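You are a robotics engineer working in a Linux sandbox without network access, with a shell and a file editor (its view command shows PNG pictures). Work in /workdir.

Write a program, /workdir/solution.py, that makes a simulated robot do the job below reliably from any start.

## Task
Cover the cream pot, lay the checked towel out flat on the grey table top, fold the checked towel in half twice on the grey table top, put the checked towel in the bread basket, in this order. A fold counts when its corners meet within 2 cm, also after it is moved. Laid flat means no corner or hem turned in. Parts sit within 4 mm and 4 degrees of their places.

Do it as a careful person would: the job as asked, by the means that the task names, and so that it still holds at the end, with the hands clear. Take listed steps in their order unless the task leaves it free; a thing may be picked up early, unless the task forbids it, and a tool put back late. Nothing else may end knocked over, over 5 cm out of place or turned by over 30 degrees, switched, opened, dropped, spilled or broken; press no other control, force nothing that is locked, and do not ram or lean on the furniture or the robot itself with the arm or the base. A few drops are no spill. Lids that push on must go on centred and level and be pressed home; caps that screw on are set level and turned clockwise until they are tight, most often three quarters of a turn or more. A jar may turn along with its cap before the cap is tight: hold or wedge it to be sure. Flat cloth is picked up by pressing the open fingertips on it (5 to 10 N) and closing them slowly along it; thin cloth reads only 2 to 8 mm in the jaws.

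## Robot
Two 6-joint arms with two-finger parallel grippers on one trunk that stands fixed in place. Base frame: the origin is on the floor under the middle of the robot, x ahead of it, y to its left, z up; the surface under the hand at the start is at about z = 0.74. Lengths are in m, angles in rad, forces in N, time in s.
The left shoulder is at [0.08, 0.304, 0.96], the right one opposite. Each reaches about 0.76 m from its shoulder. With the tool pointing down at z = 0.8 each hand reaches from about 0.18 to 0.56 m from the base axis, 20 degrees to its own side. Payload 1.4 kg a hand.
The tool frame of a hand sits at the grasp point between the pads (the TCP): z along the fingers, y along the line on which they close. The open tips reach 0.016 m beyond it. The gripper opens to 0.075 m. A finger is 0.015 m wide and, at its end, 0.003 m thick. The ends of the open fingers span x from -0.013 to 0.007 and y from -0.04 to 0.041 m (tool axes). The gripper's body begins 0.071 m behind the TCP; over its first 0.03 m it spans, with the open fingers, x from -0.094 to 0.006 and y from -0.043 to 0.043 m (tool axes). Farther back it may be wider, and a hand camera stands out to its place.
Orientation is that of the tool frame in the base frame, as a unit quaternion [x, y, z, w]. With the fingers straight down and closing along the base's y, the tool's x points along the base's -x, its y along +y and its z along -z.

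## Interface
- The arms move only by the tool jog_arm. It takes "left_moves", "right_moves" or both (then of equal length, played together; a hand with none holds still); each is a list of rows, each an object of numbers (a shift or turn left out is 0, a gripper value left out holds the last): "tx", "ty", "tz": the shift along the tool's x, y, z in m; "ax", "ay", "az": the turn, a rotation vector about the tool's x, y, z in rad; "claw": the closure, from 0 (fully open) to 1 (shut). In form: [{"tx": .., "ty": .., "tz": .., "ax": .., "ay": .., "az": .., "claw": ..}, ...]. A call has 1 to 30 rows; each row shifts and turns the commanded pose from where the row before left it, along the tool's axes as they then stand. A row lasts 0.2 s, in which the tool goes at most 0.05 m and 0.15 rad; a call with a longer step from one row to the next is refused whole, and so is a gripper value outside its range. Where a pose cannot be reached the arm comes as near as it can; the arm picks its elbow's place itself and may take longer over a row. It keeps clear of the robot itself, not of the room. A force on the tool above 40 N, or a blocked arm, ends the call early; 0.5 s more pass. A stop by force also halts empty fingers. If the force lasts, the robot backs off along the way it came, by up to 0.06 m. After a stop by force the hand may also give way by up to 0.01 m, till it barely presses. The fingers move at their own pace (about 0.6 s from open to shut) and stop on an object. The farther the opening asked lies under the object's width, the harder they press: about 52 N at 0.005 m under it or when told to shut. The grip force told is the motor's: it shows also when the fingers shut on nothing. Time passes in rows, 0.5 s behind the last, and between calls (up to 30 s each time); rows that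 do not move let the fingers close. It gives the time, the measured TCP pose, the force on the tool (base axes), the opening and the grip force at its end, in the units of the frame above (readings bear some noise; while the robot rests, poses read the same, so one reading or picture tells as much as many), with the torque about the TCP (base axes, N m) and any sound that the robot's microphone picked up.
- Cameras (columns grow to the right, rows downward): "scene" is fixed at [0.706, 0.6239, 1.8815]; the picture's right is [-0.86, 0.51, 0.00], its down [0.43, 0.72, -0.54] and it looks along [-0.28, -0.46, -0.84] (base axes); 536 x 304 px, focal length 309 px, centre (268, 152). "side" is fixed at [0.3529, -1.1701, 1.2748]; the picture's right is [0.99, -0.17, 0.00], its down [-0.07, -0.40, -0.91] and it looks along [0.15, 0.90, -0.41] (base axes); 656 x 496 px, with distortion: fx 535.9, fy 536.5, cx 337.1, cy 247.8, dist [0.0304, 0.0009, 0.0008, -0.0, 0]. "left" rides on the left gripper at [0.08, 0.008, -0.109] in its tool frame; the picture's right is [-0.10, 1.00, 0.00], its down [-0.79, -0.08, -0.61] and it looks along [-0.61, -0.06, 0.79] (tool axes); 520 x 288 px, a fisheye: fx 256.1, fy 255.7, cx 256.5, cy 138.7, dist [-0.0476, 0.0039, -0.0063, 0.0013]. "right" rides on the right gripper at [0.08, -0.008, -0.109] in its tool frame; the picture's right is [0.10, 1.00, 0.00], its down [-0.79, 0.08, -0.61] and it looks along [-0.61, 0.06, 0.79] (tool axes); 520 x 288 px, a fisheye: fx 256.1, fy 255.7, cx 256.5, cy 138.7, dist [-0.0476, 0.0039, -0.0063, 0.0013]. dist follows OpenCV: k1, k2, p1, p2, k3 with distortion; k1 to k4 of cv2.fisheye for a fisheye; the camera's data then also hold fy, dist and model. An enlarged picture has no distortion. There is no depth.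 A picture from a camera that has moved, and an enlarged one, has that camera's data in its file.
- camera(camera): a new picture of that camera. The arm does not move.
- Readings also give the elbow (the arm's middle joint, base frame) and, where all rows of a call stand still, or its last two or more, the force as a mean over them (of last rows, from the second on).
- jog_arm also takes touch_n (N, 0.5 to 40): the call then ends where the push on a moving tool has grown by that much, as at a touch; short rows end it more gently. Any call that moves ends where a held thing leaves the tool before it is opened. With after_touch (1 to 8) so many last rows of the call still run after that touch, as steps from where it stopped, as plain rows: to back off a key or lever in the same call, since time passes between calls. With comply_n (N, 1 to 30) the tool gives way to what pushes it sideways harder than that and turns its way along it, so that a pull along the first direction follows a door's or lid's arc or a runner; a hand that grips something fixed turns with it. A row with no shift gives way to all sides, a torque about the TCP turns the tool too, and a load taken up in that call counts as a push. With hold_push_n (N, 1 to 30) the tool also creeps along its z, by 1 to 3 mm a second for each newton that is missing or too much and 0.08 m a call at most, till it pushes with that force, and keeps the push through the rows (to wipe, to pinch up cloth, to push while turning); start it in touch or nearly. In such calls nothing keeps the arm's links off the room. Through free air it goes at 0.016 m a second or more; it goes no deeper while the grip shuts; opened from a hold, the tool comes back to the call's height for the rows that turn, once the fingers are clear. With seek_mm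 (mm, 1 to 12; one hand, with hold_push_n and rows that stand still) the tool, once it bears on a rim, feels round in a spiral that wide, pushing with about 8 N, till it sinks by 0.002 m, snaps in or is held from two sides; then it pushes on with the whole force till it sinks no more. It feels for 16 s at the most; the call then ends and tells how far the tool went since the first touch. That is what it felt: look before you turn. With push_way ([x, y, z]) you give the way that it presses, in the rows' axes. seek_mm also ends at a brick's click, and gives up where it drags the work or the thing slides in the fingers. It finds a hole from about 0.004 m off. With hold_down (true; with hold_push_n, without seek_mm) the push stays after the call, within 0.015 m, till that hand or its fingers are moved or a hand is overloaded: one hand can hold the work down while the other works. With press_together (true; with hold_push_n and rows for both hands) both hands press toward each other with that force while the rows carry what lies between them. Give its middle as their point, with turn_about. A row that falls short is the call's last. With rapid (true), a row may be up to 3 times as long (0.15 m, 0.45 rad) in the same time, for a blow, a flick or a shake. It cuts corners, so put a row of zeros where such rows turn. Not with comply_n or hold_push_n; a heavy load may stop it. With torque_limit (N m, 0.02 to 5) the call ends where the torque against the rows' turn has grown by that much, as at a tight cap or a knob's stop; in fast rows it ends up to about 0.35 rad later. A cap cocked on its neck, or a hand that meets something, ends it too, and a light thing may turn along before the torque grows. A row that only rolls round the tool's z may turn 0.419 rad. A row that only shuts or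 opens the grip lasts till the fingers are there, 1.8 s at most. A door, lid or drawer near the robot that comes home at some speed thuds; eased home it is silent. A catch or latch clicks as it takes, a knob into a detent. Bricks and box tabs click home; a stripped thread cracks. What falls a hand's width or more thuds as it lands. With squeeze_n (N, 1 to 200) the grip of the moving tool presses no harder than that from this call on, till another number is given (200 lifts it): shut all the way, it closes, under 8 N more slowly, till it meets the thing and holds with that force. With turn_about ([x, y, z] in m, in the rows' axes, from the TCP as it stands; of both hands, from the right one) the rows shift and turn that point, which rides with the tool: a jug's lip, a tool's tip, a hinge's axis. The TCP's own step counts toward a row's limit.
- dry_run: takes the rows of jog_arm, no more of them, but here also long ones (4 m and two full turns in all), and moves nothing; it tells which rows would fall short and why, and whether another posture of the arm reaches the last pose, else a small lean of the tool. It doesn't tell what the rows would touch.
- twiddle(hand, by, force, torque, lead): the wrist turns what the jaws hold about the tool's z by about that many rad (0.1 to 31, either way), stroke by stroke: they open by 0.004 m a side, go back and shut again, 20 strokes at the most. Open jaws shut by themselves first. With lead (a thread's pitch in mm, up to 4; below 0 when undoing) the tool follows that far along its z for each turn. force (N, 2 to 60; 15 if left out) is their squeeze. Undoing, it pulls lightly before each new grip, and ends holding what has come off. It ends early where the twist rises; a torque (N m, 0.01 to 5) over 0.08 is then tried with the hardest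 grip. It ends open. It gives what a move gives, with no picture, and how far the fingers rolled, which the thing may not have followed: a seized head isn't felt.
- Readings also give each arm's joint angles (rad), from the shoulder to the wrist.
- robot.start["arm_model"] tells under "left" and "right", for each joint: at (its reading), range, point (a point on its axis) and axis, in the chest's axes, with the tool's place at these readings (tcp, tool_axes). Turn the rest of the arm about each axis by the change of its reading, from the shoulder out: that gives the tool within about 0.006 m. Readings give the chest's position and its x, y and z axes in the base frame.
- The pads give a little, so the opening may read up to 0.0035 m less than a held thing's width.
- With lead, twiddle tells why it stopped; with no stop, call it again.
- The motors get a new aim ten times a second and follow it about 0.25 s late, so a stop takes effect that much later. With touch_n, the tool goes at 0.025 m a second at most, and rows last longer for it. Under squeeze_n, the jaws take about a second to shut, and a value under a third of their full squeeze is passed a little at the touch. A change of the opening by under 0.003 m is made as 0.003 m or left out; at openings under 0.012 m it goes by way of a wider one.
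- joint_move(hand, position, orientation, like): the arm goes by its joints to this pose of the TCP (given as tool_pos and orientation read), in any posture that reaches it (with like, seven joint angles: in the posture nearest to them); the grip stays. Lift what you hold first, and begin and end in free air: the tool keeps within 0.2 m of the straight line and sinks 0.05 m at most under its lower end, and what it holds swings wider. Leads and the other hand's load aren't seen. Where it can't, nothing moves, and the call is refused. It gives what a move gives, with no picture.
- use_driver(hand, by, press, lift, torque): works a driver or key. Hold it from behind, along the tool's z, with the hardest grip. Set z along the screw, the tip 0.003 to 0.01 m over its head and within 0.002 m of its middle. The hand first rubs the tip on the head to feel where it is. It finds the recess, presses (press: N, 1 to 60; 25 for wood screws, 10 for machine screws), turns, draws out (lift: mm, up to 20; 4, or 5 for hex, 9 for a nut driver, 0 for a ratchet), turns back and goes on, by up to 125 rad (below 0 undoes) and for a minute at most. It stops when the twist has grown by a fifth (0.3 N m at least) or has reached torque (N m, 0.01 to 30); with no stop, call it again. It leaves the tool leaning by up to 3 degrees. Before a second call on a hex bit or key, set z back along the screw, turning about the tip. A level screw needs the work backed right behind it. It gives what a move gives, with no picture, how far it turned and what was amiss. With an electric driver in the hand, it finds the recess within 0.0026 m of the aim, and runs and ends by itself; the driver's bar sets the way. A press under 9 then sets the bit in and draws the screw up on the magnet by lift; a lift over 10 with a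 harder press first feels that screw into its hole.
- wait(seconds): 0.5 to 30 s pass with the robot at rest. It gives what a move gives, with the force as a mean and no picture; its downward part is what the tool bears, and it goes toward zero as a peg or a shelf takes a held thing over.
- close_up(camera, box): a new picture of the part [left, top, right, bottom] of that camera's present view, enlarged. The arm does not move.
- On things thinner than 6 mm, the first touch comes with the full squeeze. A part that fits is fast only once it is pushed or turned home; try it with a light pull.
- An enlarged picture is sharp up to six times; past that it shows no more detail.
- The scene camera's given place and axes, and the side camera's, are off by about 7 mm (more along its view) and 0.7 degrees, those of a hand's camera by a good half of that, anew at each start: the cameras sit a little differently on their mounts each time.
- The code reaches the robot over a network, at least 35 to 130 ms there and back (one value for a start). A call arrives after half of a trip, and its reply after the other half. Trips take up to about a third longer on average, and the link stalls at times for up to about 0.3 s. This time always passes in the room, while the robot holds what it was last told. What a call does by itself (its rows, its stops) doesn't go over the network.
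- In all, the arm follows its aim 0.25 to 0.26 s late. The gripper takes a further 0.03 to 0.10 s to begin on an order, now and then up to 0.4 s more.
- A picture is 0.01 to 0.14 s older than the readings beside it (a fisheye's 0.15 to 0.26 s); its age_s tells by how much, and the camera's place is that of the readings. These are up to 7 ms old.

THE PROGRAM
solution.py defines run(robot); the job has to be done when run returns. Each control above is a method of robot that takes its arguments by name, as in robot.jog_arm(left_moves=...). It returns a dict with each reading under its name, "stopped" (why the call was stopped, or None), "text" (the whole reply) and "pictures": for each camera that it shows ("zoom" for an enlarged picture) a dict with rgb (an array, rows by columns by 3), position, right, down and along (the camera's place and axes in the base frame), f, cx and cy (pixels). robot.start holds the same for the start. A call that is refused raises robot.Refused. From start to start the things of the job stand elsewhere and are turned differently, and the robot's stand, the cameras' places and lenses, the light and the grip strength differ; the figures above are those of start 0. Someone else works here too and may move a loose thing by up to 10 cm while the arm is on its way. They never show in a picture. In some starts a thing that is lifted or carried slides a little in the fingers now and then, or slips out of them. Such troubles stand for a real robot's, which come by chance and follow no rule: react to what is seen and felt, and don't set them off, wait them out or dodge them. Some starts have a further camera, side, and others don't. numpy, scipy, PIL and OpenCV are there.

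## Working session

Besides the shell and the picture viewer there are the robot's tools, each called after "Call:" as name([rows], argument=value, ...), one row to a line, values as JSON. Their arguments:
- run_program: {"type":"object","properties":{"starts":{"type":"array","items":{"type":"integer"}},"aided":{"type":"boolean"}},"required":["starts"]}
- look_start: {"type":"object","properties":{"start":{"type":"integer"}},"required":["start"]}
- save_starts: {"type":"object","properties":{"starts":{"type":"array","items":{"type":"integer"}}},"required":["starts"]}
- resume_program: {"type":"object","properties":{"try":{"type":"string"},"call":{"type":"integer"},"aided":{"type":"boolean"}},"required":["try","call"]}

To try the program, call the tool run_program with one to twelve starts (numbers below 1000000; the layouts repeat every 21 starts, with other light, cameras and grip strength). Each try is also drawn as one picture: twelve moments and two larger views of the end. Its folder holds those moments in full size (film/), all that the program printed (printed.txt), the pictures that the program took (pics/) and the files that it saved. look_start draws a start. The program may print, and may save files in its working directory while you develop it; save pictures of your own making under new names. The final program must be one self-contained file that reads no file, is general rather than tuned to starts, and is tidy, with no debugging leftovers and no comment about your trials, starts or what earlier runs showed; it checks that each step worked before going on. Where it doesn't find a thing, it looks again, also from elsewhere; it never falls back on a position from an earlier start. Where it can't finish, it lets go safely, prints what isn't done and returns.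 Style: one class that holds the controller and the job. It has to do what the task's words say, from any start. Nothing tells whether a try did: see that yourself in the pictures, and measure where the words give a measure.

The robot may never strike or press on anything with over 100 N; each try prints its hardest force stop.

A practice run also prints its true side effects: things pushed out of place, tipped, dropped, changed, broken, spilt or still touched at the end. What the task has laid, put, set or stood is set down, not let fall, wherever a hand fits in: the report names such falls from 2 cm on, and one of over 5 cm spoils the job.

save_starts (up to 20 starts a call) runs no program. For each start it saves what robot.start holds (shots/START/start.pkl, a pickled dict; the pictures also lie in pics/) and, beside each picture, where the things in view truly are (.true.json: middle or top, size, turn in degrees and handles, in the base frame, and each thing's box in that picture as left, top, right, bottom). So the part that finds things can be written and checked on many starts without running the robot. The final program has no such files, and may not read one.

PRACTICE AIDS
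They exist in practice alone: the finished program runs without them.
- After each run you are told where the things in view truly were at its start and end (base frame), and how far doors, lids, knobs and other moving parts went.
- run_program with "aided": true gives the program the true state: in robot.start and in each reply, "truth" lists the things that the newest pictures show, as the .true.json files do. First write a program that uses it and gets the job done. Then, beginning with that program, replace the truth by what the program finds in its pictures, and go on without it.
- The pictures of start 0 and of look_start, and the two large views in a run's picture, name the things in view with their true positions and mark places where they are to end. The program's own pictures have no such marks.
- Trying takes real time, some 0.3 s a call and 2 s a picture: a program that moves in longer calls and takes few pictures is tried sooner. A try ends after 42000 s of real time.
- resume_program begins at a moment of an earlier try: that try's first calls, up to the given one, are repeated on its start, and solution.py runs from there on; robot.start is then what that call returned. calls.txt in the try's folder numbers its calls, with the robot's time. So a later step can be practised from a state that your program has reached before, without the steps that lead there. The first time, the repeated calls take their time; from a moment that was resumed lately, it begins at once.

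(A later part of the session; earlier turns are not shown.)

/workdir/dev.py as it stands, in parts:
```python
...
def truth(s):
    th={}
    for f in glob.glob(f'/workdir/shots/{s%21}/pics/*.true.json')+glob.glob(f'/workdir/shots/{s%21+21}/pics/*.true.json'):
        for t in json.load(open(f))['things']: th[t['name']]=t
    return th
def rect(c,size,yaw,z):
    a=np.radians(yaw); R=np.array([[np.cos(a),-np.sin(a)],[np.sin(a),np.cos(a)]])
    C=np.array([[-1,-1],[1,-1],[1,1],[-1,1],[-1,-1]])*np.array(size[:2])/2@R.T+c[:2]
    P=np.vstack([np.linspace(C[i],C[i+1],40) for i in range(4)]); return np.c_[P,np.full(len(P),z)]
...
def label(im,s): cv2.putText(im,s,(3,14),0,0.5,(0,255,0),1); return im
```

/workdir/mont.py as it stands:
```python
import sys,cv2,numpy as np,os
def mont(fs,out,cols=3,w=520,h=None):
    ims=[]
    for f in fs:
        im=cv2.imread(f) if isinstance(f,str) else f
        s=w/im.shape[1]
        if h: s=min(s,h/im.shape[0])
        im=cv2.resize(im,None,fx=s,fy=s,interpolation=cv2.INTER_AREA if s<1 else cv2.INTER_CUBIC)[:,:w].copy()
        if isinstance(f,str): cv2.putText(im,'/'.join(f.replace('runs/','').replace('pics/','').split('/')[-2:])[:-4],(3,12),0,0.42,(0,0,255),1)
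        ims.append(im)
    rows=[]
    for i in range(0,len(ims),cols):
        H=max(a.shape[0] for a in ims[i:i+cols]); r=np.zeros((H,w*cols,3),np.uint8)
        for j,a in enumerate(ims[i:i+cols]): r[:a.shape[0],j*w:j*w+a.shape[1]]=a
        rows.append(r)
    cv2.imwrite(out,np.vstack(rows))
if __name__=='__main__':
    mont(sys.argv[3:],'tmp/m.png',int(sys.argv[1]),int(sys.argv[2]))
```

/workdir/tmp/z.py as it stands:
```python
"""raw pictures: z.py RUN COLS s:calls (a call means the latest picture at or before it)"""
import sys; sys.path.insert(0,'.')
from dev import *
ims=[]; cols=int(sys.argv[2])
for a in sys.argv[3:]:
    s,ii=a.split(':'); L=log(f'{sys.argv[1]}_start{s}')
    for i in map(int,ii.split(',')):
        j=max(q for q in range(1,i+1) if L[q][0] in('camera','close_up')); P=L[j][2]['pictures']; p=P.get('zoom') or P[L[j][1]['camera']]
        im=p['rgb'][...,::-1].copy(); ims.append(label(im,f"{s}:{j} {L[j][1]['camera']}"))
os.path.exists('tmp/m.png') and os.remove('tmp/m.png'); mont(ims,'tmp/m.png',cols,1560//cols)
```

View /workdir/tmp/m.png

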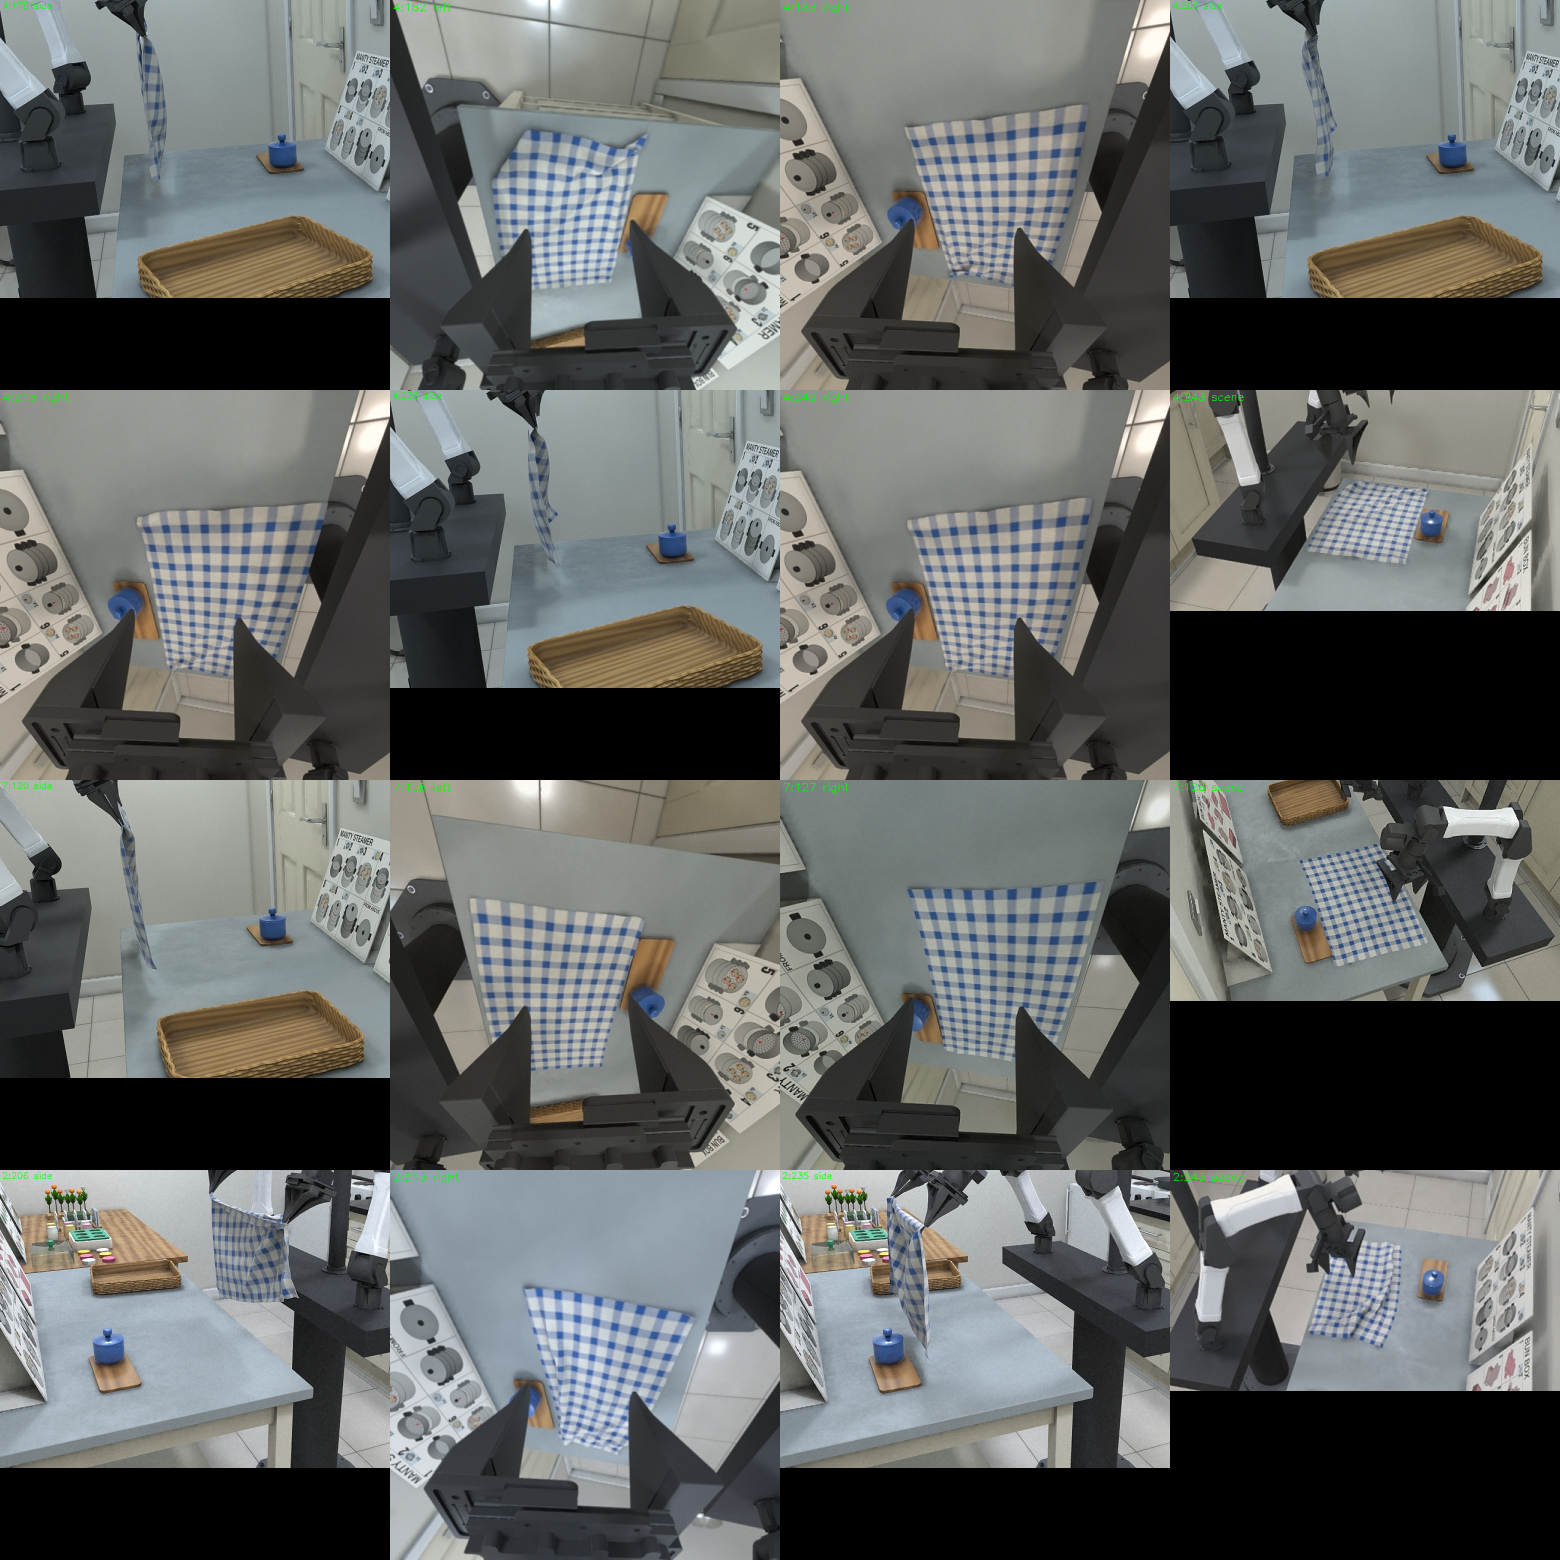

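```bash
cd /workdir && export OMP_NUM_THREADS=1; python3 tmp/z.py 015 4 7:134,136,140,146,154,162,164,166,168,172,173,182,184,186,190; grep -A1 "shot2\|GAP\|pinched" runs/015_start4/out.txt | tail -42 | cut -c1-170 | grep -v "^--"
```

```text
[203 359s 2300r] !! stopped: stopped in row 7 (left hand): the force on the tool changed by as much as was asked; the commanded pose now lies on the row's line, as far al
[222 392s 2464r] pinched {'left': 0.0019}
[225 397s 2496r] corner right [ 0.522 -0.25 ] 0.62
[230 404s 2556r] pinched {'right': 0.0023}
[232 410s 2604r] !! stopped: stopped in row 7 (right hand): the force on the tool changed by as much as was asked; the commanded pose now lies on the row's line, as far a
[249 441s 2777r] pinched {'left': 0.0027, 'right': 0.0023}
[249 441s 2777r] shot2 ridge
[250 441s 2779r]  towel [[0.518, 0.21, 0.741], [0.518, -0.26, 0.741], [0.224, -0.259, 0.741], [0.289, 0.176, 0.741]] 0.85 0.774
[251 443s 2792r] shot2 lifted
[252 443s 2793r]  towel [[0.395, 0.214, 0.775], [0.358, -0.249, 0.756], [0.33, -0.255, 0.76], [0.402, 0.2, 0.765]] 0.12 0.925
[253 445s 2811r] shot2 hangs
[254 445s 2812r]  towel [[0.497, 0.202, 0.788], [0.484, -0.26, 0.768], [0.476, -0.273, 0.769], [0.504, 0.193, 0.777]] 0.12 0.938
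[255 449s 2842r] shot2 down
[256 449s 2843r]  towel [[0.427, 0.207, 0.742], [0.443, -0.247, 0.741], [0.438, -0.273, 0.741], [0.437, 0.197, 0.742]] 0.49 0.782
[263 456s 2875r] GAP 1 [[-11.0, 11.0, -1.0], [5.0, 25.0, 0.0]]
[270 470s 2925r] pinched {'right': 0.0038}
[270 470s 2925r] shot2 ridge
[271 470s 2926r]  towel [[0.392, 0.196, 0.742], [0.406, -0.236, 0.741], [0.399, -0.259, 0.741], [0.403, 0.187, 0.743]] 0.46 0.779
[278 483s 2988r] pinched {'right': 0.0034}
[278 483s 2988r] shot2 ridge
[279 483s 2989r]  towel [[0.393, 0.159, 0.742], [0.404, -0.204, 0.742], [0.397, -0.225, 0.741], [0.402, 0.156, 0.742]] 0.39 0.793
[280 486s 3002r] shot2 lifted
[281 486s 3003r]  towel [[0.428, -0.004, 0.801], [0.399, -0.05, 0.812], [0.395, -0.044, 0.782], [0.401, -0.005, 0.78]] 0.07 1.022
[282 488s 3021r] shot2 hangs
[283 488s 3023r]  towel [[0.453, 0.178, 0.83], [0.413, 0.144, 0.829], [0.416, 0.154, 0.802], [0.43, 0.188, 0.806]] 0.07 1.041
[284 494s 3060r] shot2 down
[285 494s 3062r]  towel [[0.411, 0.049, 0.741], [0.397, 0.022, 0.741], [0.381, 0.055, 0.741], [0.392, 0.065, 0.742]] 0.23 0.81
[291 500s 3087r] GAP 2 [[19.0, -15.0, -2.0], [16.0, -32.0, 0.0], [14.0, 27.0, 0.0], [-11.0, -10.0, -2.0]]
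[297 516s 3173r] pinched {'right': 0.0049}
[298 519s 3196r] shot2 lifted
[299 519s 3197r]  towel [[0.358, -0.088, 0.889], [0.309, -0.177, 0.82], [0.362, -0.147, 0.863], [0.368, -0.12, 0.87]] 0.09 1.097
[300 524s 3237r] shot2 hangs
[301 524s 3239r]  towel [[0.659, -0.703, 0.923], [0.593, -0.714, 0.844], [0.592, -0.771, 0.892], [0.615, -0.778, 0.899]] 0.09 1.115
[302 530s 3276r] shot2 down
[303 530s 3277r]  towel [[0.5, -0.733, 0.746], [0.48, -0.679, 0.763], [0.46, -0.742, 0.746], [0.477, -0.741, 0.759]] 0.17 0.819
[308 536s 3301r] GAP 3 [[21.0, 5.0, -10.0], [22.0, 63.0, 16.0], [17.0, -58.0, -16.0], [-18.0, 0.0, -10.0]]
[308 536s 3301r] end
```

View /workdir/tmp/m.png

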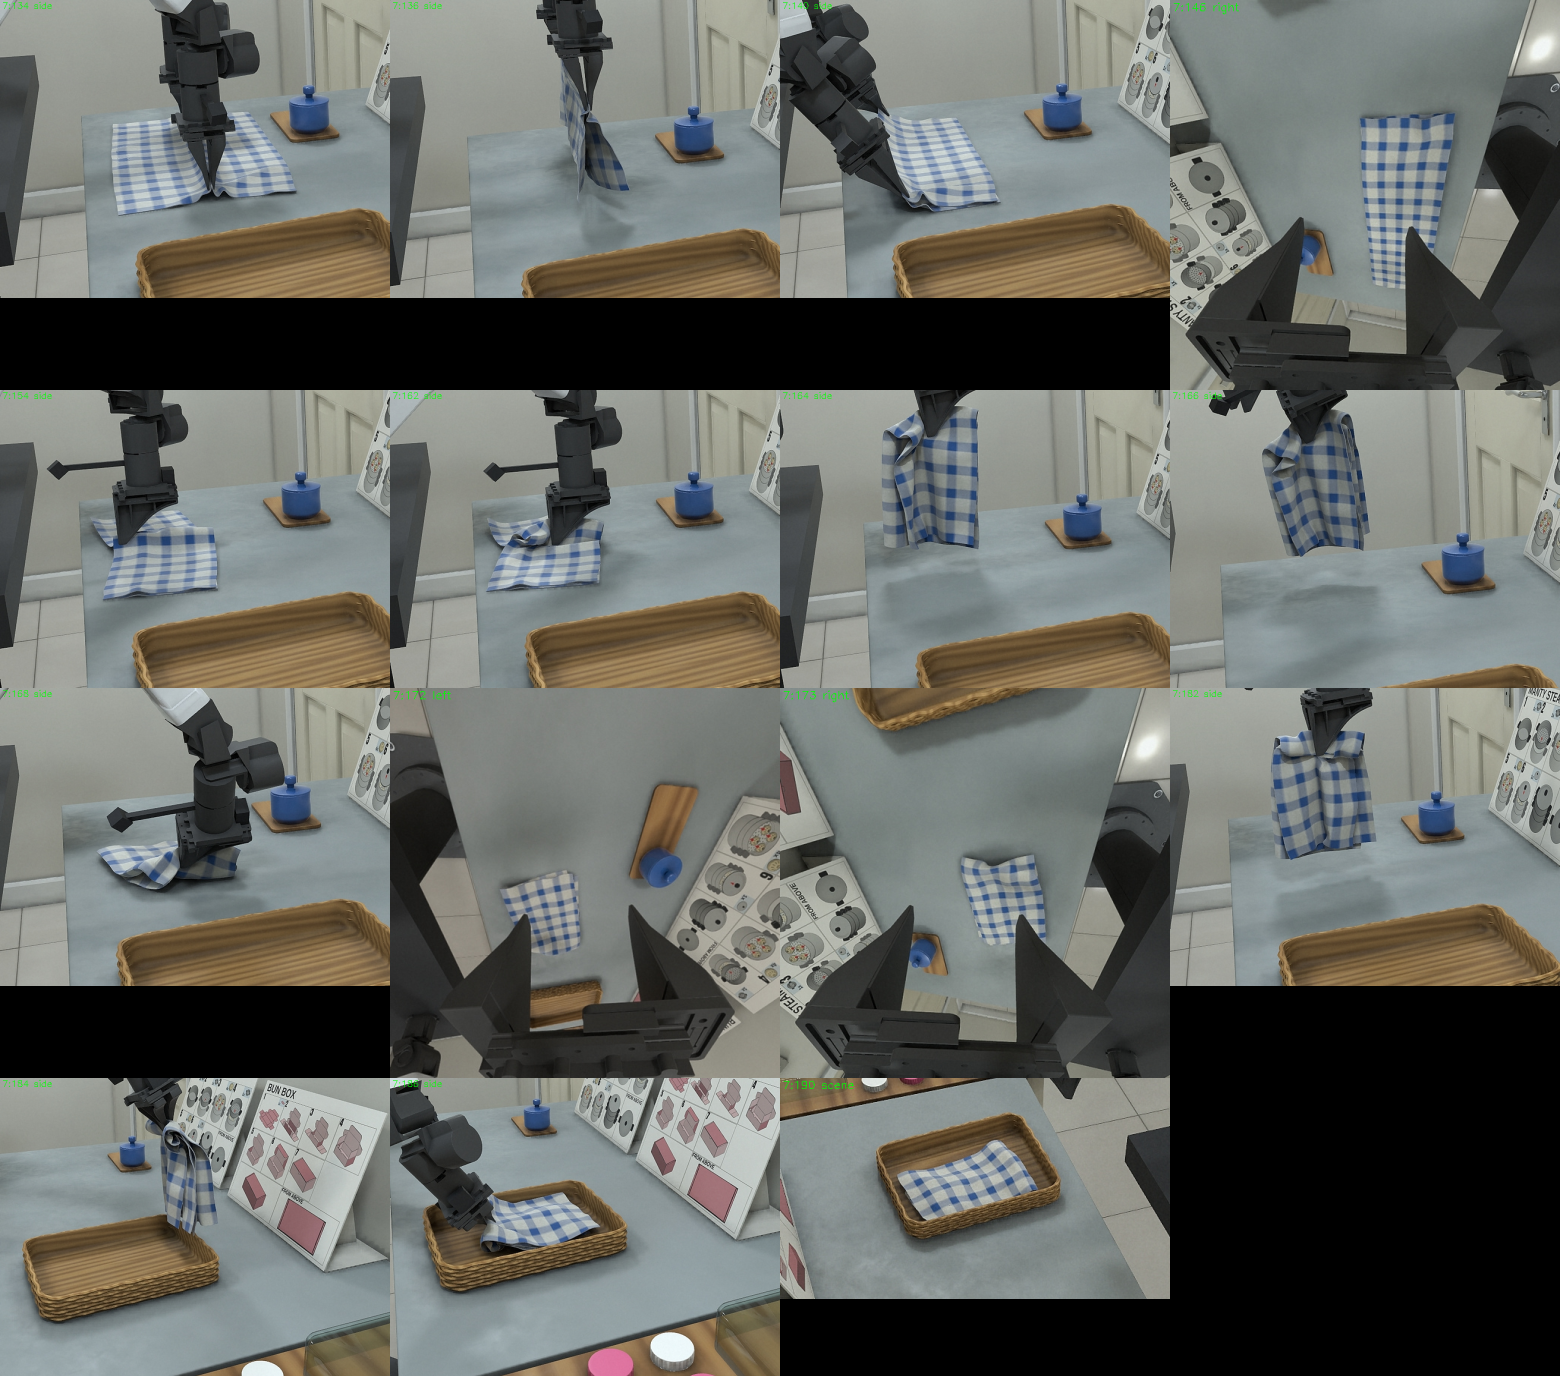

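```bash
cd /workdir && export OMP_NUM_THREADS=1
cat > tmp/lay21.py <<'E'
import sys; sys.path.insert(0,'.')
from dev import *
ims=[]
for s in range(21):
    th=truth(s); im=np.full((330,520,3),255,np.uint8); k=300
    px=lambda P:np.c_[(260-np.array(P)[:,1]*k),(320-np.array(P)[:,0]*k)].astype(np.int32)
    T=th['grey table top']; B=th['basket']; Sb=th['serving board']
    cv2.fillPoly(im,[px(rect(T['top'],T['size'],T['yaw'],0))],(220,220,220))
    cv2.fillPoly(im,[px(rect(B['top'],[.235,.305],B['yaw']+90,0))],(80,160,220))
    cv2.fillPoly(im,[px(rect(Sb['centre'],Sb['size'],Sb['yaw'],0))],(60,120,200))
    cv2.fillPoly(im,[px([[.15,.4],[.15,-.4],[0,-.4],[0,.4]])],(60,60,60))
    for n,c,r in(('sour cream pot',(255,0,0),.037),('sour cream lid',(255,150,0),.037),('checked towel',(0,200,0),.1)):
        t=th[n]; p=t.get('centre',t.get('top')); cv2.circle(im,tuple(px([p])[0].tolist()),int(r*k),c,1)
    for y in(.3,-.3): cv2.circle(im,tuple(px([[.06,y]])[0].tolist()),int(.57*k),(0,0,255),1)
    be=(rect(B['top'],[.235,.305],B['yaw']+90,0)[:,1]).max()
    ims.append(label(im,f"{s} x{T['top'][0]:.3f} y{T['top'][1]:.3f} be{be:.2f} bd{rect(Sb['centre'],Sb['size'],Sb['yaw'],0)[:,1].min():.2f}"))
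    print(s,T['top'][:2],round(be,3),[n for n in th])  if s==0 else None
mont(ims,'tmp/m.png',4,390)
E
python3 tmp/lay21.py
```

```text
0 [0.485, -0.025] -0.194 ['sour cream lid', 'checked towel', 'grey table top', 'basket', 'sour cream pot', 'serving board', 'bread basket']Traceback (most recent call last):
  File "/workdir/tmp/lay21.py", line 7, in <module>
    T=th['grey table top']; B=th['basket']; Sb=th['serving board']
                                               ~~^^^^^^^^^^^^^^^^^
KeyError: 'serving board'
```

View /workdir/tmp/m.png

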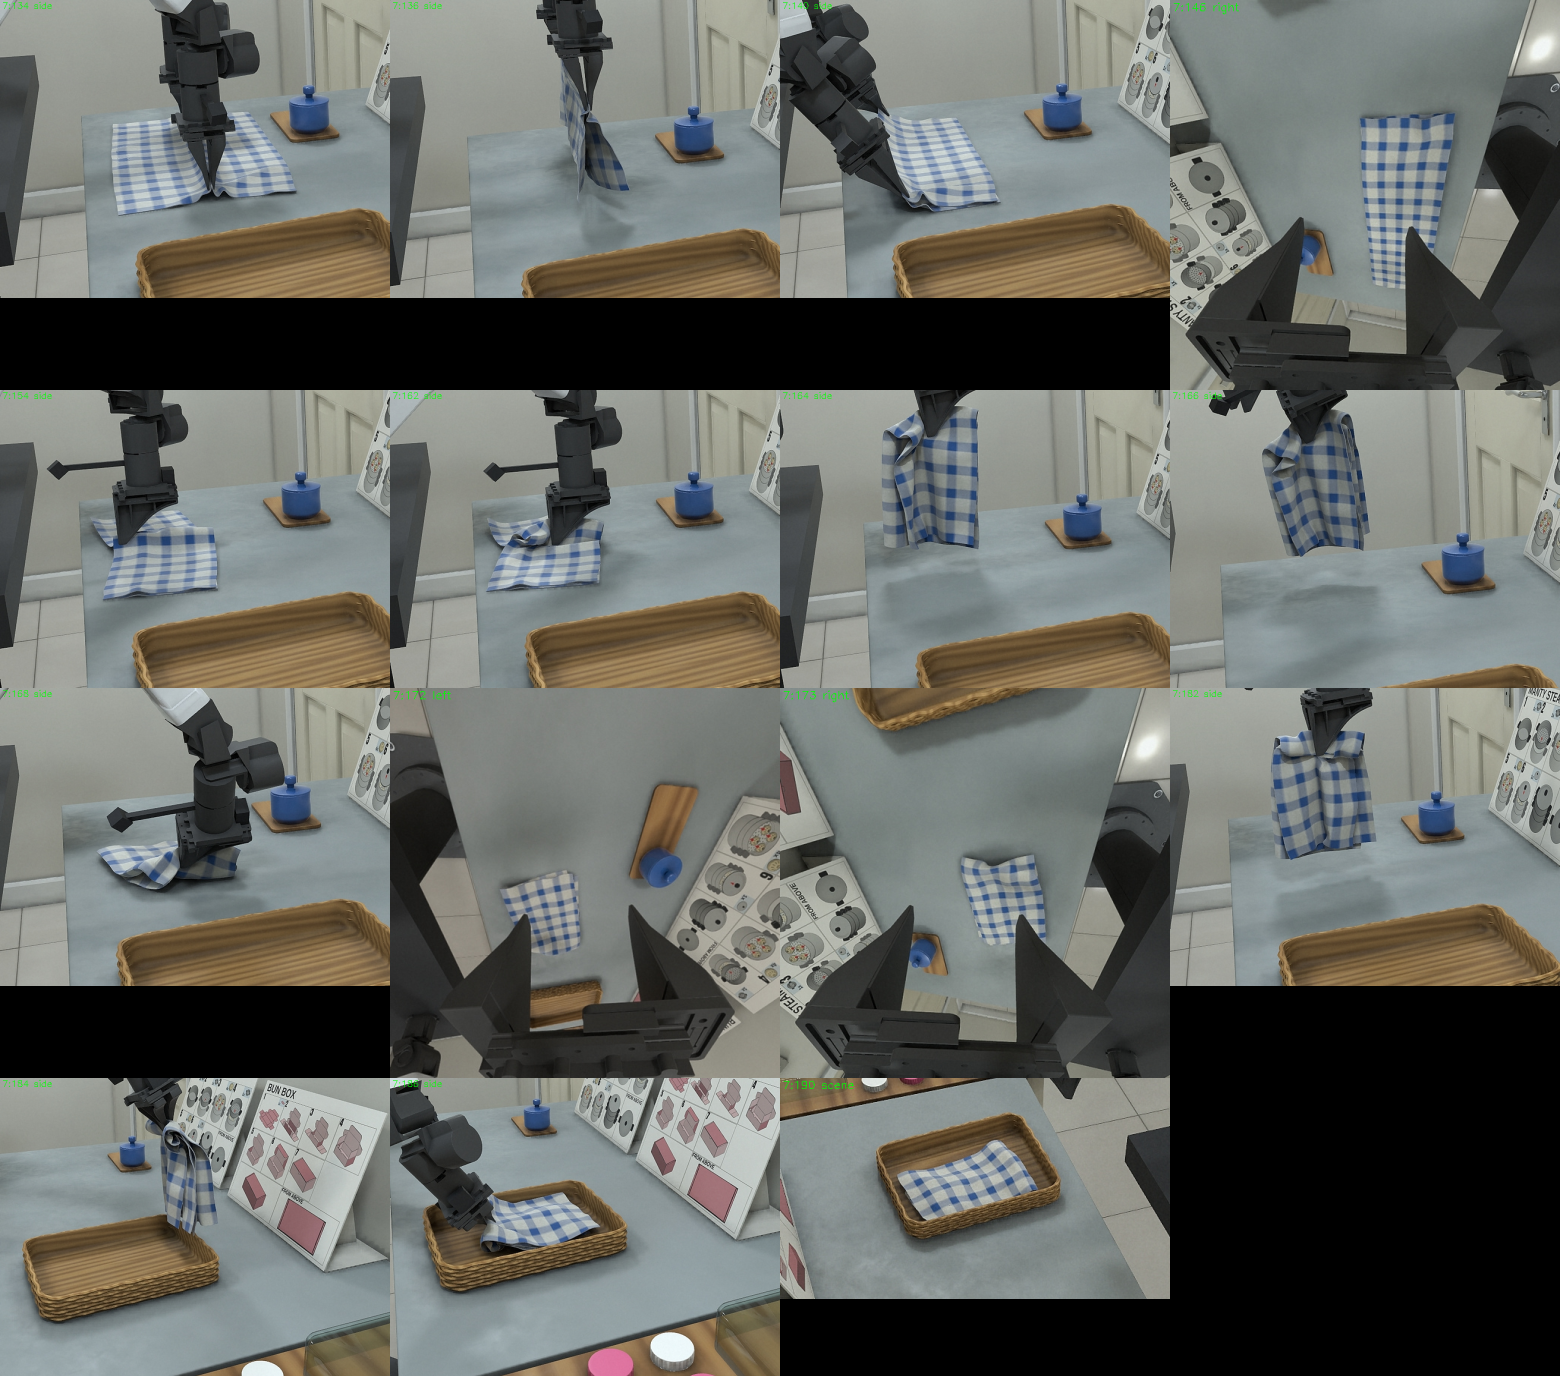

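```bash
cd /workdir && export OMP_NUM_THREADS=1; sed -i "s/Sb=th\['serving board'\]/Sb=th.get('serving board',dict(centre=[T['top'][0]+.05,T['top'][1]+.355],size=[.094,.19],yaw=0))/; s/t=th\[n\]; p=t.get('centre',t.get('top'))/t=th.get(n,dict(top=[0,0])); p=t.get('centre',t.get('top'))/" tmp/lay21.py; rm tmp/m.png; python3 tmp/lay21.py
```

```text
0 [0.485, -0.025] -0.194 ['sour cream lid', 'checked towel', 'grey table top', 'basket', 'sour cream pot', 'serving board', 'bread basket']
```

View /workdir/tmp/m.png

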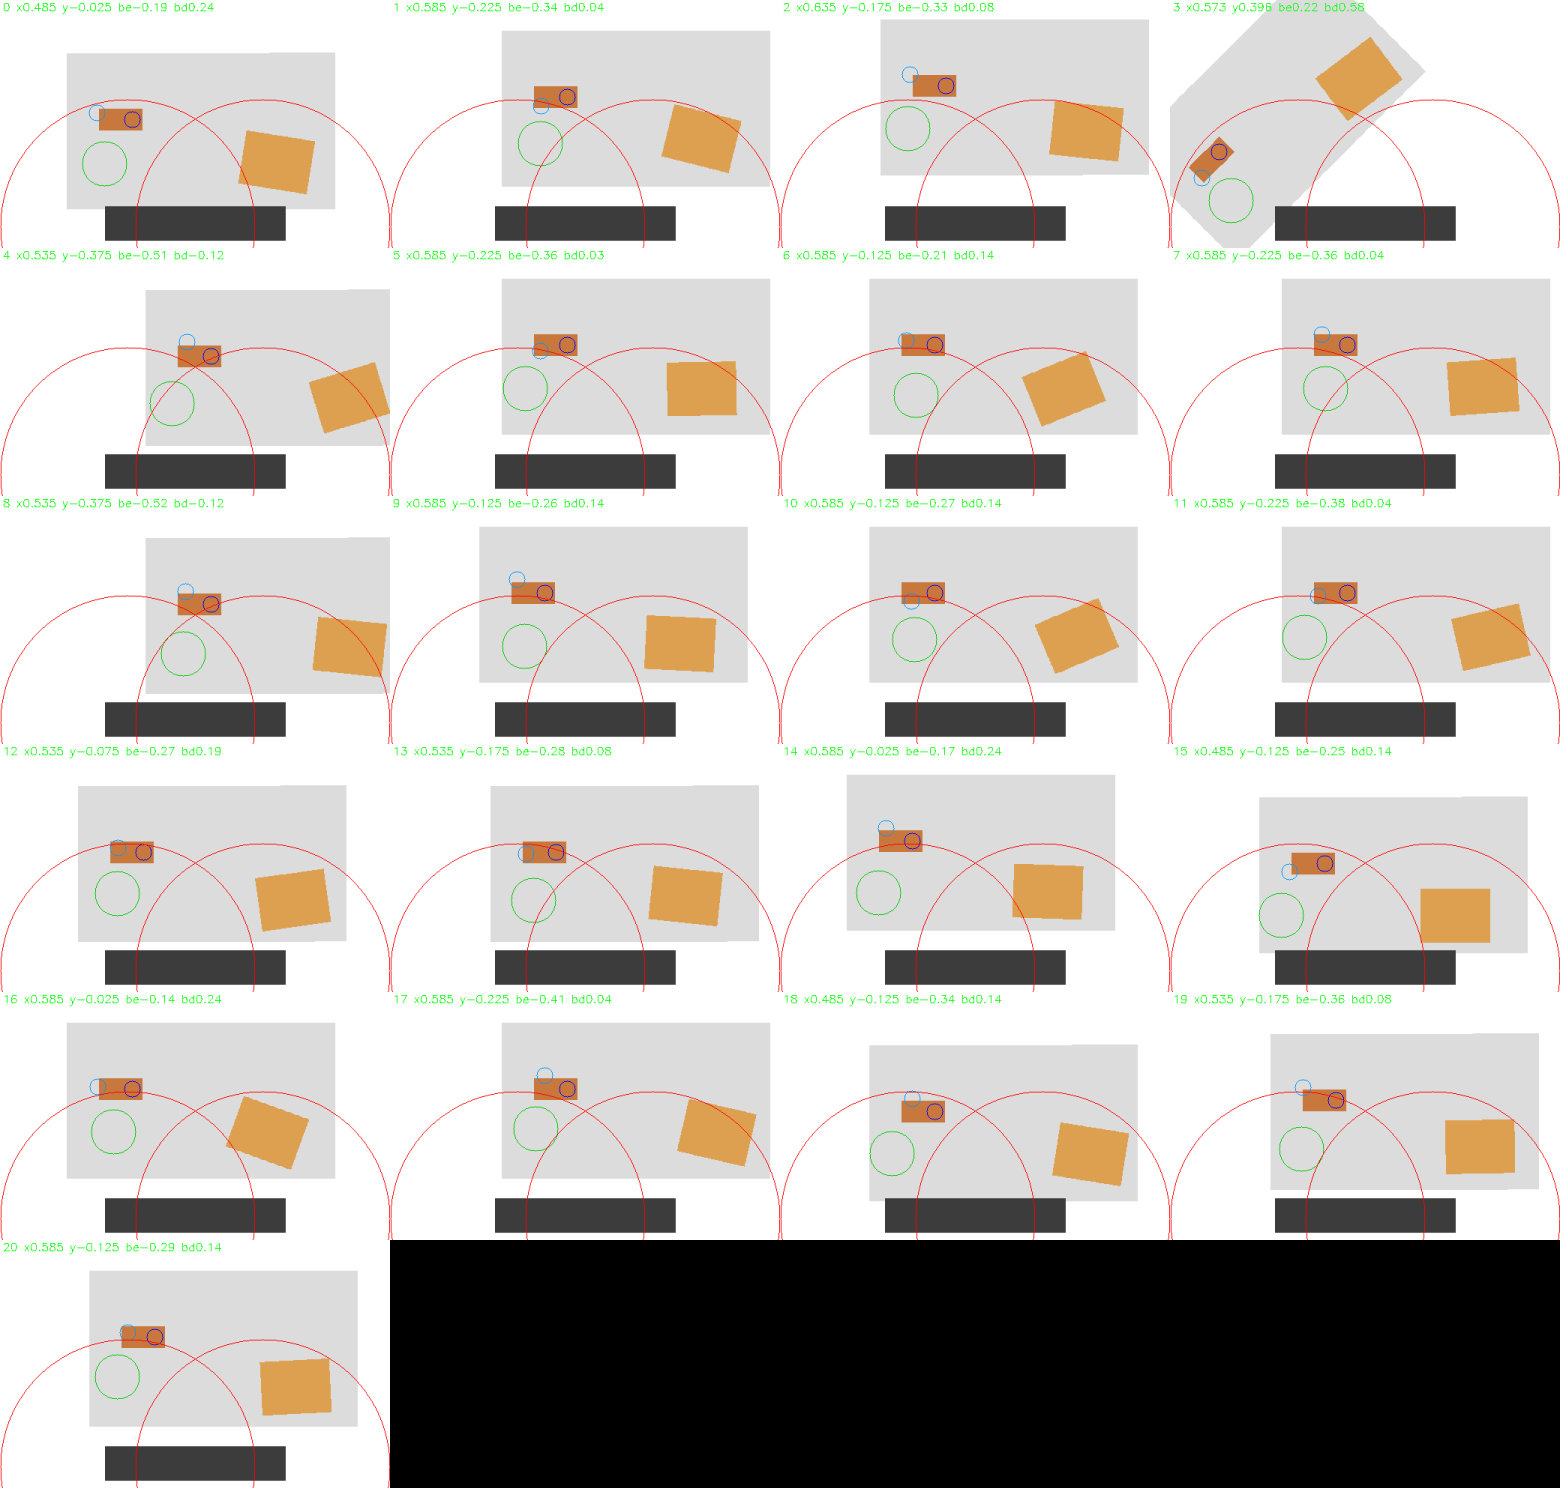

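```bash
cd /workdir && export OMP_NUM_THREADS=1; for s in 1 15; do echo "=== $s"; cut -c1-190 runs/015_start$s/out.txt | head -34; done; grep -n -B4 -A3 "block" runs/015_start15/out.txt | cut -c1-260 | head -40; python3 tmp/z.py 015 4 1:33,37,44,48 15:40,44,47,71
```

```text
=== 1
[0 0s 0r] layout 1 10 0 (0.045,) (-1, -1)
[24 20s 63r] calibrated 2614
[25 20s 80r] blue [0.628 0.072] [0.604 0.194] [0.953 0.667 0.484 0.97  0.115]
[25 20s 98r] table [ 0.574 -0.224 -0.01 ] 0.28
[25 20s 98r]   ERR [-11.      1.     -0.578]
[25 20s 113r] basket [ 0.446 -0.52  -0.299] True
[25 20s 113r]   ERR [-4.997 -2.496 -3.109]
[25 20s 117r] board [ 0.634  0.126 -0.029] 0.007725670567454106 True
[32 46s 159r] blue [0.636 0.076] [0.698 0.042] [1.    1.    1.    0.712 0.043]
[32 46s 160r] inspected [0.632 0.081 0.807 0.    0.   ] [ 0.623  0.086  0.805 -0.065 -0.223] 1.0 0.67
[32 46s 160r]   TRUE [0.634, 0.08, 0.775] [0.595, 0.196, 0.767] 0
[37 52s 173r] lid near [ 0.627  0.08   0.799 -0.072 -0.225] 0.62 0.62
[37 52s 173r] TROUBLE lid the lid is not where it was
[45 62s 198r] blue [0.636 0.076] [0.704 0.058] [1.    1.    1.    0.591 0.037]
[45 62s 199r] inspected [0.633 0.081 0.806 0.    0.   ] [ 0.631  0.082  0.801 -0.037 -0.081] 1.0 0.78
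[45 62s 199r]   TRUE [0.634, 0.08, 0.775] [0.595, 0.196, 0.767] 0
[48 66s 206r] lid near [ 0.631  0.083  0.801 -0.032 -0.086] 0.62 0.62
[48 66s 206r] TROUBLE lid the lid is not where it was
[56 76s 226r] blue [0.636 0.078] [0.702 0.054] [1.    1.    1.    0.631 0.054]
[56 76s 227r] inspected [0.633 0.081 0.806 0.    0.   ] [ 0.626  0.083  0.804  0.008 -0.148] 1.0 0.74
[56 76s 227r]   TRUE [0.634, 0.08, 0.775] [0.595, 0.196, 0.767] 0
[59 81s 234r] lid near [ 0.627  0.08   0.801 -0.019 -0.139] 0.62 0.62
[59 81s 234r] TROUBLE lid the lid is not where it was
[67 91s 253r] blue [0.638 0.074] [0.706 0.056] [1.    1.    1.    0.545 0.016]
[67 91s 253r] inspected [0.633 0.081 0.806 0.    0.   ] [ 0.63   0.08   0.801  0.053 -0.109] 1.0 0.73
[67 91s 253r]   TRUE [0.634, 0.08, 0.775] [0.595, 0.196, 0.767] 0
[72 97s 265r] lid near [ 0.626  0.08   0.802  0.044 -0.12 ] 0.5 0.62
[72 97s 265r] TROUBLE lid the lid is not where it was
[80 107s 283r] blue [0.636 0.076] [0.704 0.058] [1.    1.    1.    0.579 0.035]
[80 107s 284r] inspected [0.633 0.081 0.806 0.    0.   ] [ 0.631  0.081  0.802 -0.021 -0.068] 1.0 0.76
[80 107s 284r]   TRUE [0.634, 0.08, 0.775] [0.595, 0.196, 0.767] 0
[83 111s 290r] lid near [ 0.63   0.083  0.8   -0.022 -0.072] 0.62 0.62
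[83 111s 290r] TROUBLE lid the lid is not where it was
[91 120s 308r] blue [0.636 0.078] [0.702 0.054] [1.    1.    1.    0.604 0.047]
=== 15
[0 0s 0r] layout 15 7 0.6 (0.015,) (0, -1)
[24 20s 77r] calibrated 2309
[25 20s 95r] blue [0.53  0.176] [0.498 0.342] [0.887 0.754 0.562 0.961 0.134]
[25 20s 107r] table [ 0.493 -0.134  0.027] 0.16
[25 20s 107r]   ERR [ 8.    -9.     1.541]
[25 20s 116r] basket [ 0.305 -0.407  0.001] True
[25 20s 116r]   ERR [ 1.018 -5.344  0.038]
[25 20s 120r] board [ 0.532  0.228 -0.002] -0.001010744712523513 True
[32 48s 161r] blue [0.534 0.172] [0.508 0.352] [1.    1.    1.    0.735 0.371]
[32 48s 162r] inspected [0.531 0.184 0.811 0.    0.   ] [ 0.492  0.336  0.763 -0.22  -0.054] 1.0 1.0
[32 48s 162r]   TRUE [0.535, 0.18, 0.775] [0.497, 0.336, 0.765] 13
[35 51s 170r] lid near [ 0.487  0.338  0.758 -0.209 -0.043] 1.0 0.2
[40 57s 180r] lid grip 0.021 [-0.     0.    -0.001]
[43 60s 189r] lid held [ 0.554  0.275  0.85   0.008 -0.009] 1.0 [ 0.001  0.001 -0.001]
[43 60s 189r]   TRUE [0.535, 0.18, 0.775] [0.56, 0.271, 0.856] 1
[47 64s 200r] pot near [0.529 0.182 0.811 0.    0.   ] 0.21 [-1.686 -1.641 -0.   ]
[47 64s 200r] TROUBLE lid the pot is not where it was
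[56 78s 227r] blue [0.534 0.172] [0.524 0.366] [1.    1.    1.    0.754 0.345]
[56 78s 228r] inspected [0.53  0.183 0.811 0.    0.   ] [ 0.507  0.351  0.762 -0.166 -0.015] 1.0 0.99
[56 78s 228r]   TRUE [0.535, 0.18, 0.775] [0.513, 0.352, 0.763] 9
[61 84s 238r] lid near [ 0.503  0.354  0.757 -0.147 -0.011] 1.0 0.2
[64 87s 246r] lid grip 0.021 [ 0.001 -0.001 -0.001]
[67 91s 254r] lid held [ 0.551  0.275  0.851 -0.003 -0.   ] 1.0 [0.    0.001 0.   ]
[67 91s 254r]   TRUE [0.535, 0.18, 0.775] [0.557, 0.272, 0.857] 0
[71 95s 264r] pot near [0.53  0.181 0.811 0.    0.   ] 0.21 [-0.444 -1.834 -0.057]
[71 95s 264r] TROUBLE lid the pot is not where it was
[80 108s 294r] blue [0.534 0.17 ] [0.536 0.368] [1.    1.    1.    0.777 0.355]
[80 108s 294r] inspected [0.53  0.183 0.811 0.    0.   ] [ 0.519  0.354  0.762 -0.162 -0.012] 1.0 0.98
[80 108s 294r]   TRUE [0.534, 0.18, 0.775] [0.525, 0.354, 0.763] 8
[85 114s 305r] lid near [ 0.515  0.356  0.756 -0.141 -0.012] 1.0 0.2
[90 120s 317r] lid grip 0.021 [-0.003 -0.    -0.002]
[93 123s 326r] lid held [ 0.552  0.274  0.85   0.005 -0.012] 1.0 [ 0.001  0.001 -0.   ]
[93 123s 326r]   TRUE [0.534, 0.18, 0.775] [0.558, 0.271, 0.856] 1
[97 127s 336r] pot near [0.53  0.181 0.811 0.    0.   ] 0.29 [-0.485 -2.061 -0.11 ]
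84-[245 320s 852r] pinched {'left': 0.0203}
85-[249 334s 897r] shot tail
86-[250 334s 899r]  towel [[0.214, 0.316, 0.741], [0.216, 0.463, 0.753], [0.29, 0.398, 0.779], [0.321, 0.267, 0.778]] 0.21 0.807
87-[252 338s 912r] corner right [0.334 0.282] 0
88:[254 341s 922r] !! stopped: stopped in row 3 (right hand): the arm was blocked (hand on the other arm); the commanded pose is now the measured one
89:[254 341s 922r] TROUBLE a move fell short (stopped in row 3 (right hand): the arm was blocked (hand on the other arm); the commanded pose is now the measured one)
90-[255 341s 923r]  towel [[0.214, 0.316, 0.741], [0.216, 0.463, 0.753], [0.29, 0.398, 0.779], [0.321, 0.267, 0.778]] 0.21 0.807
91-[258 348s 956r] setting left
92-[258 348s 956r] left [0.324 0.333 0.767]
```

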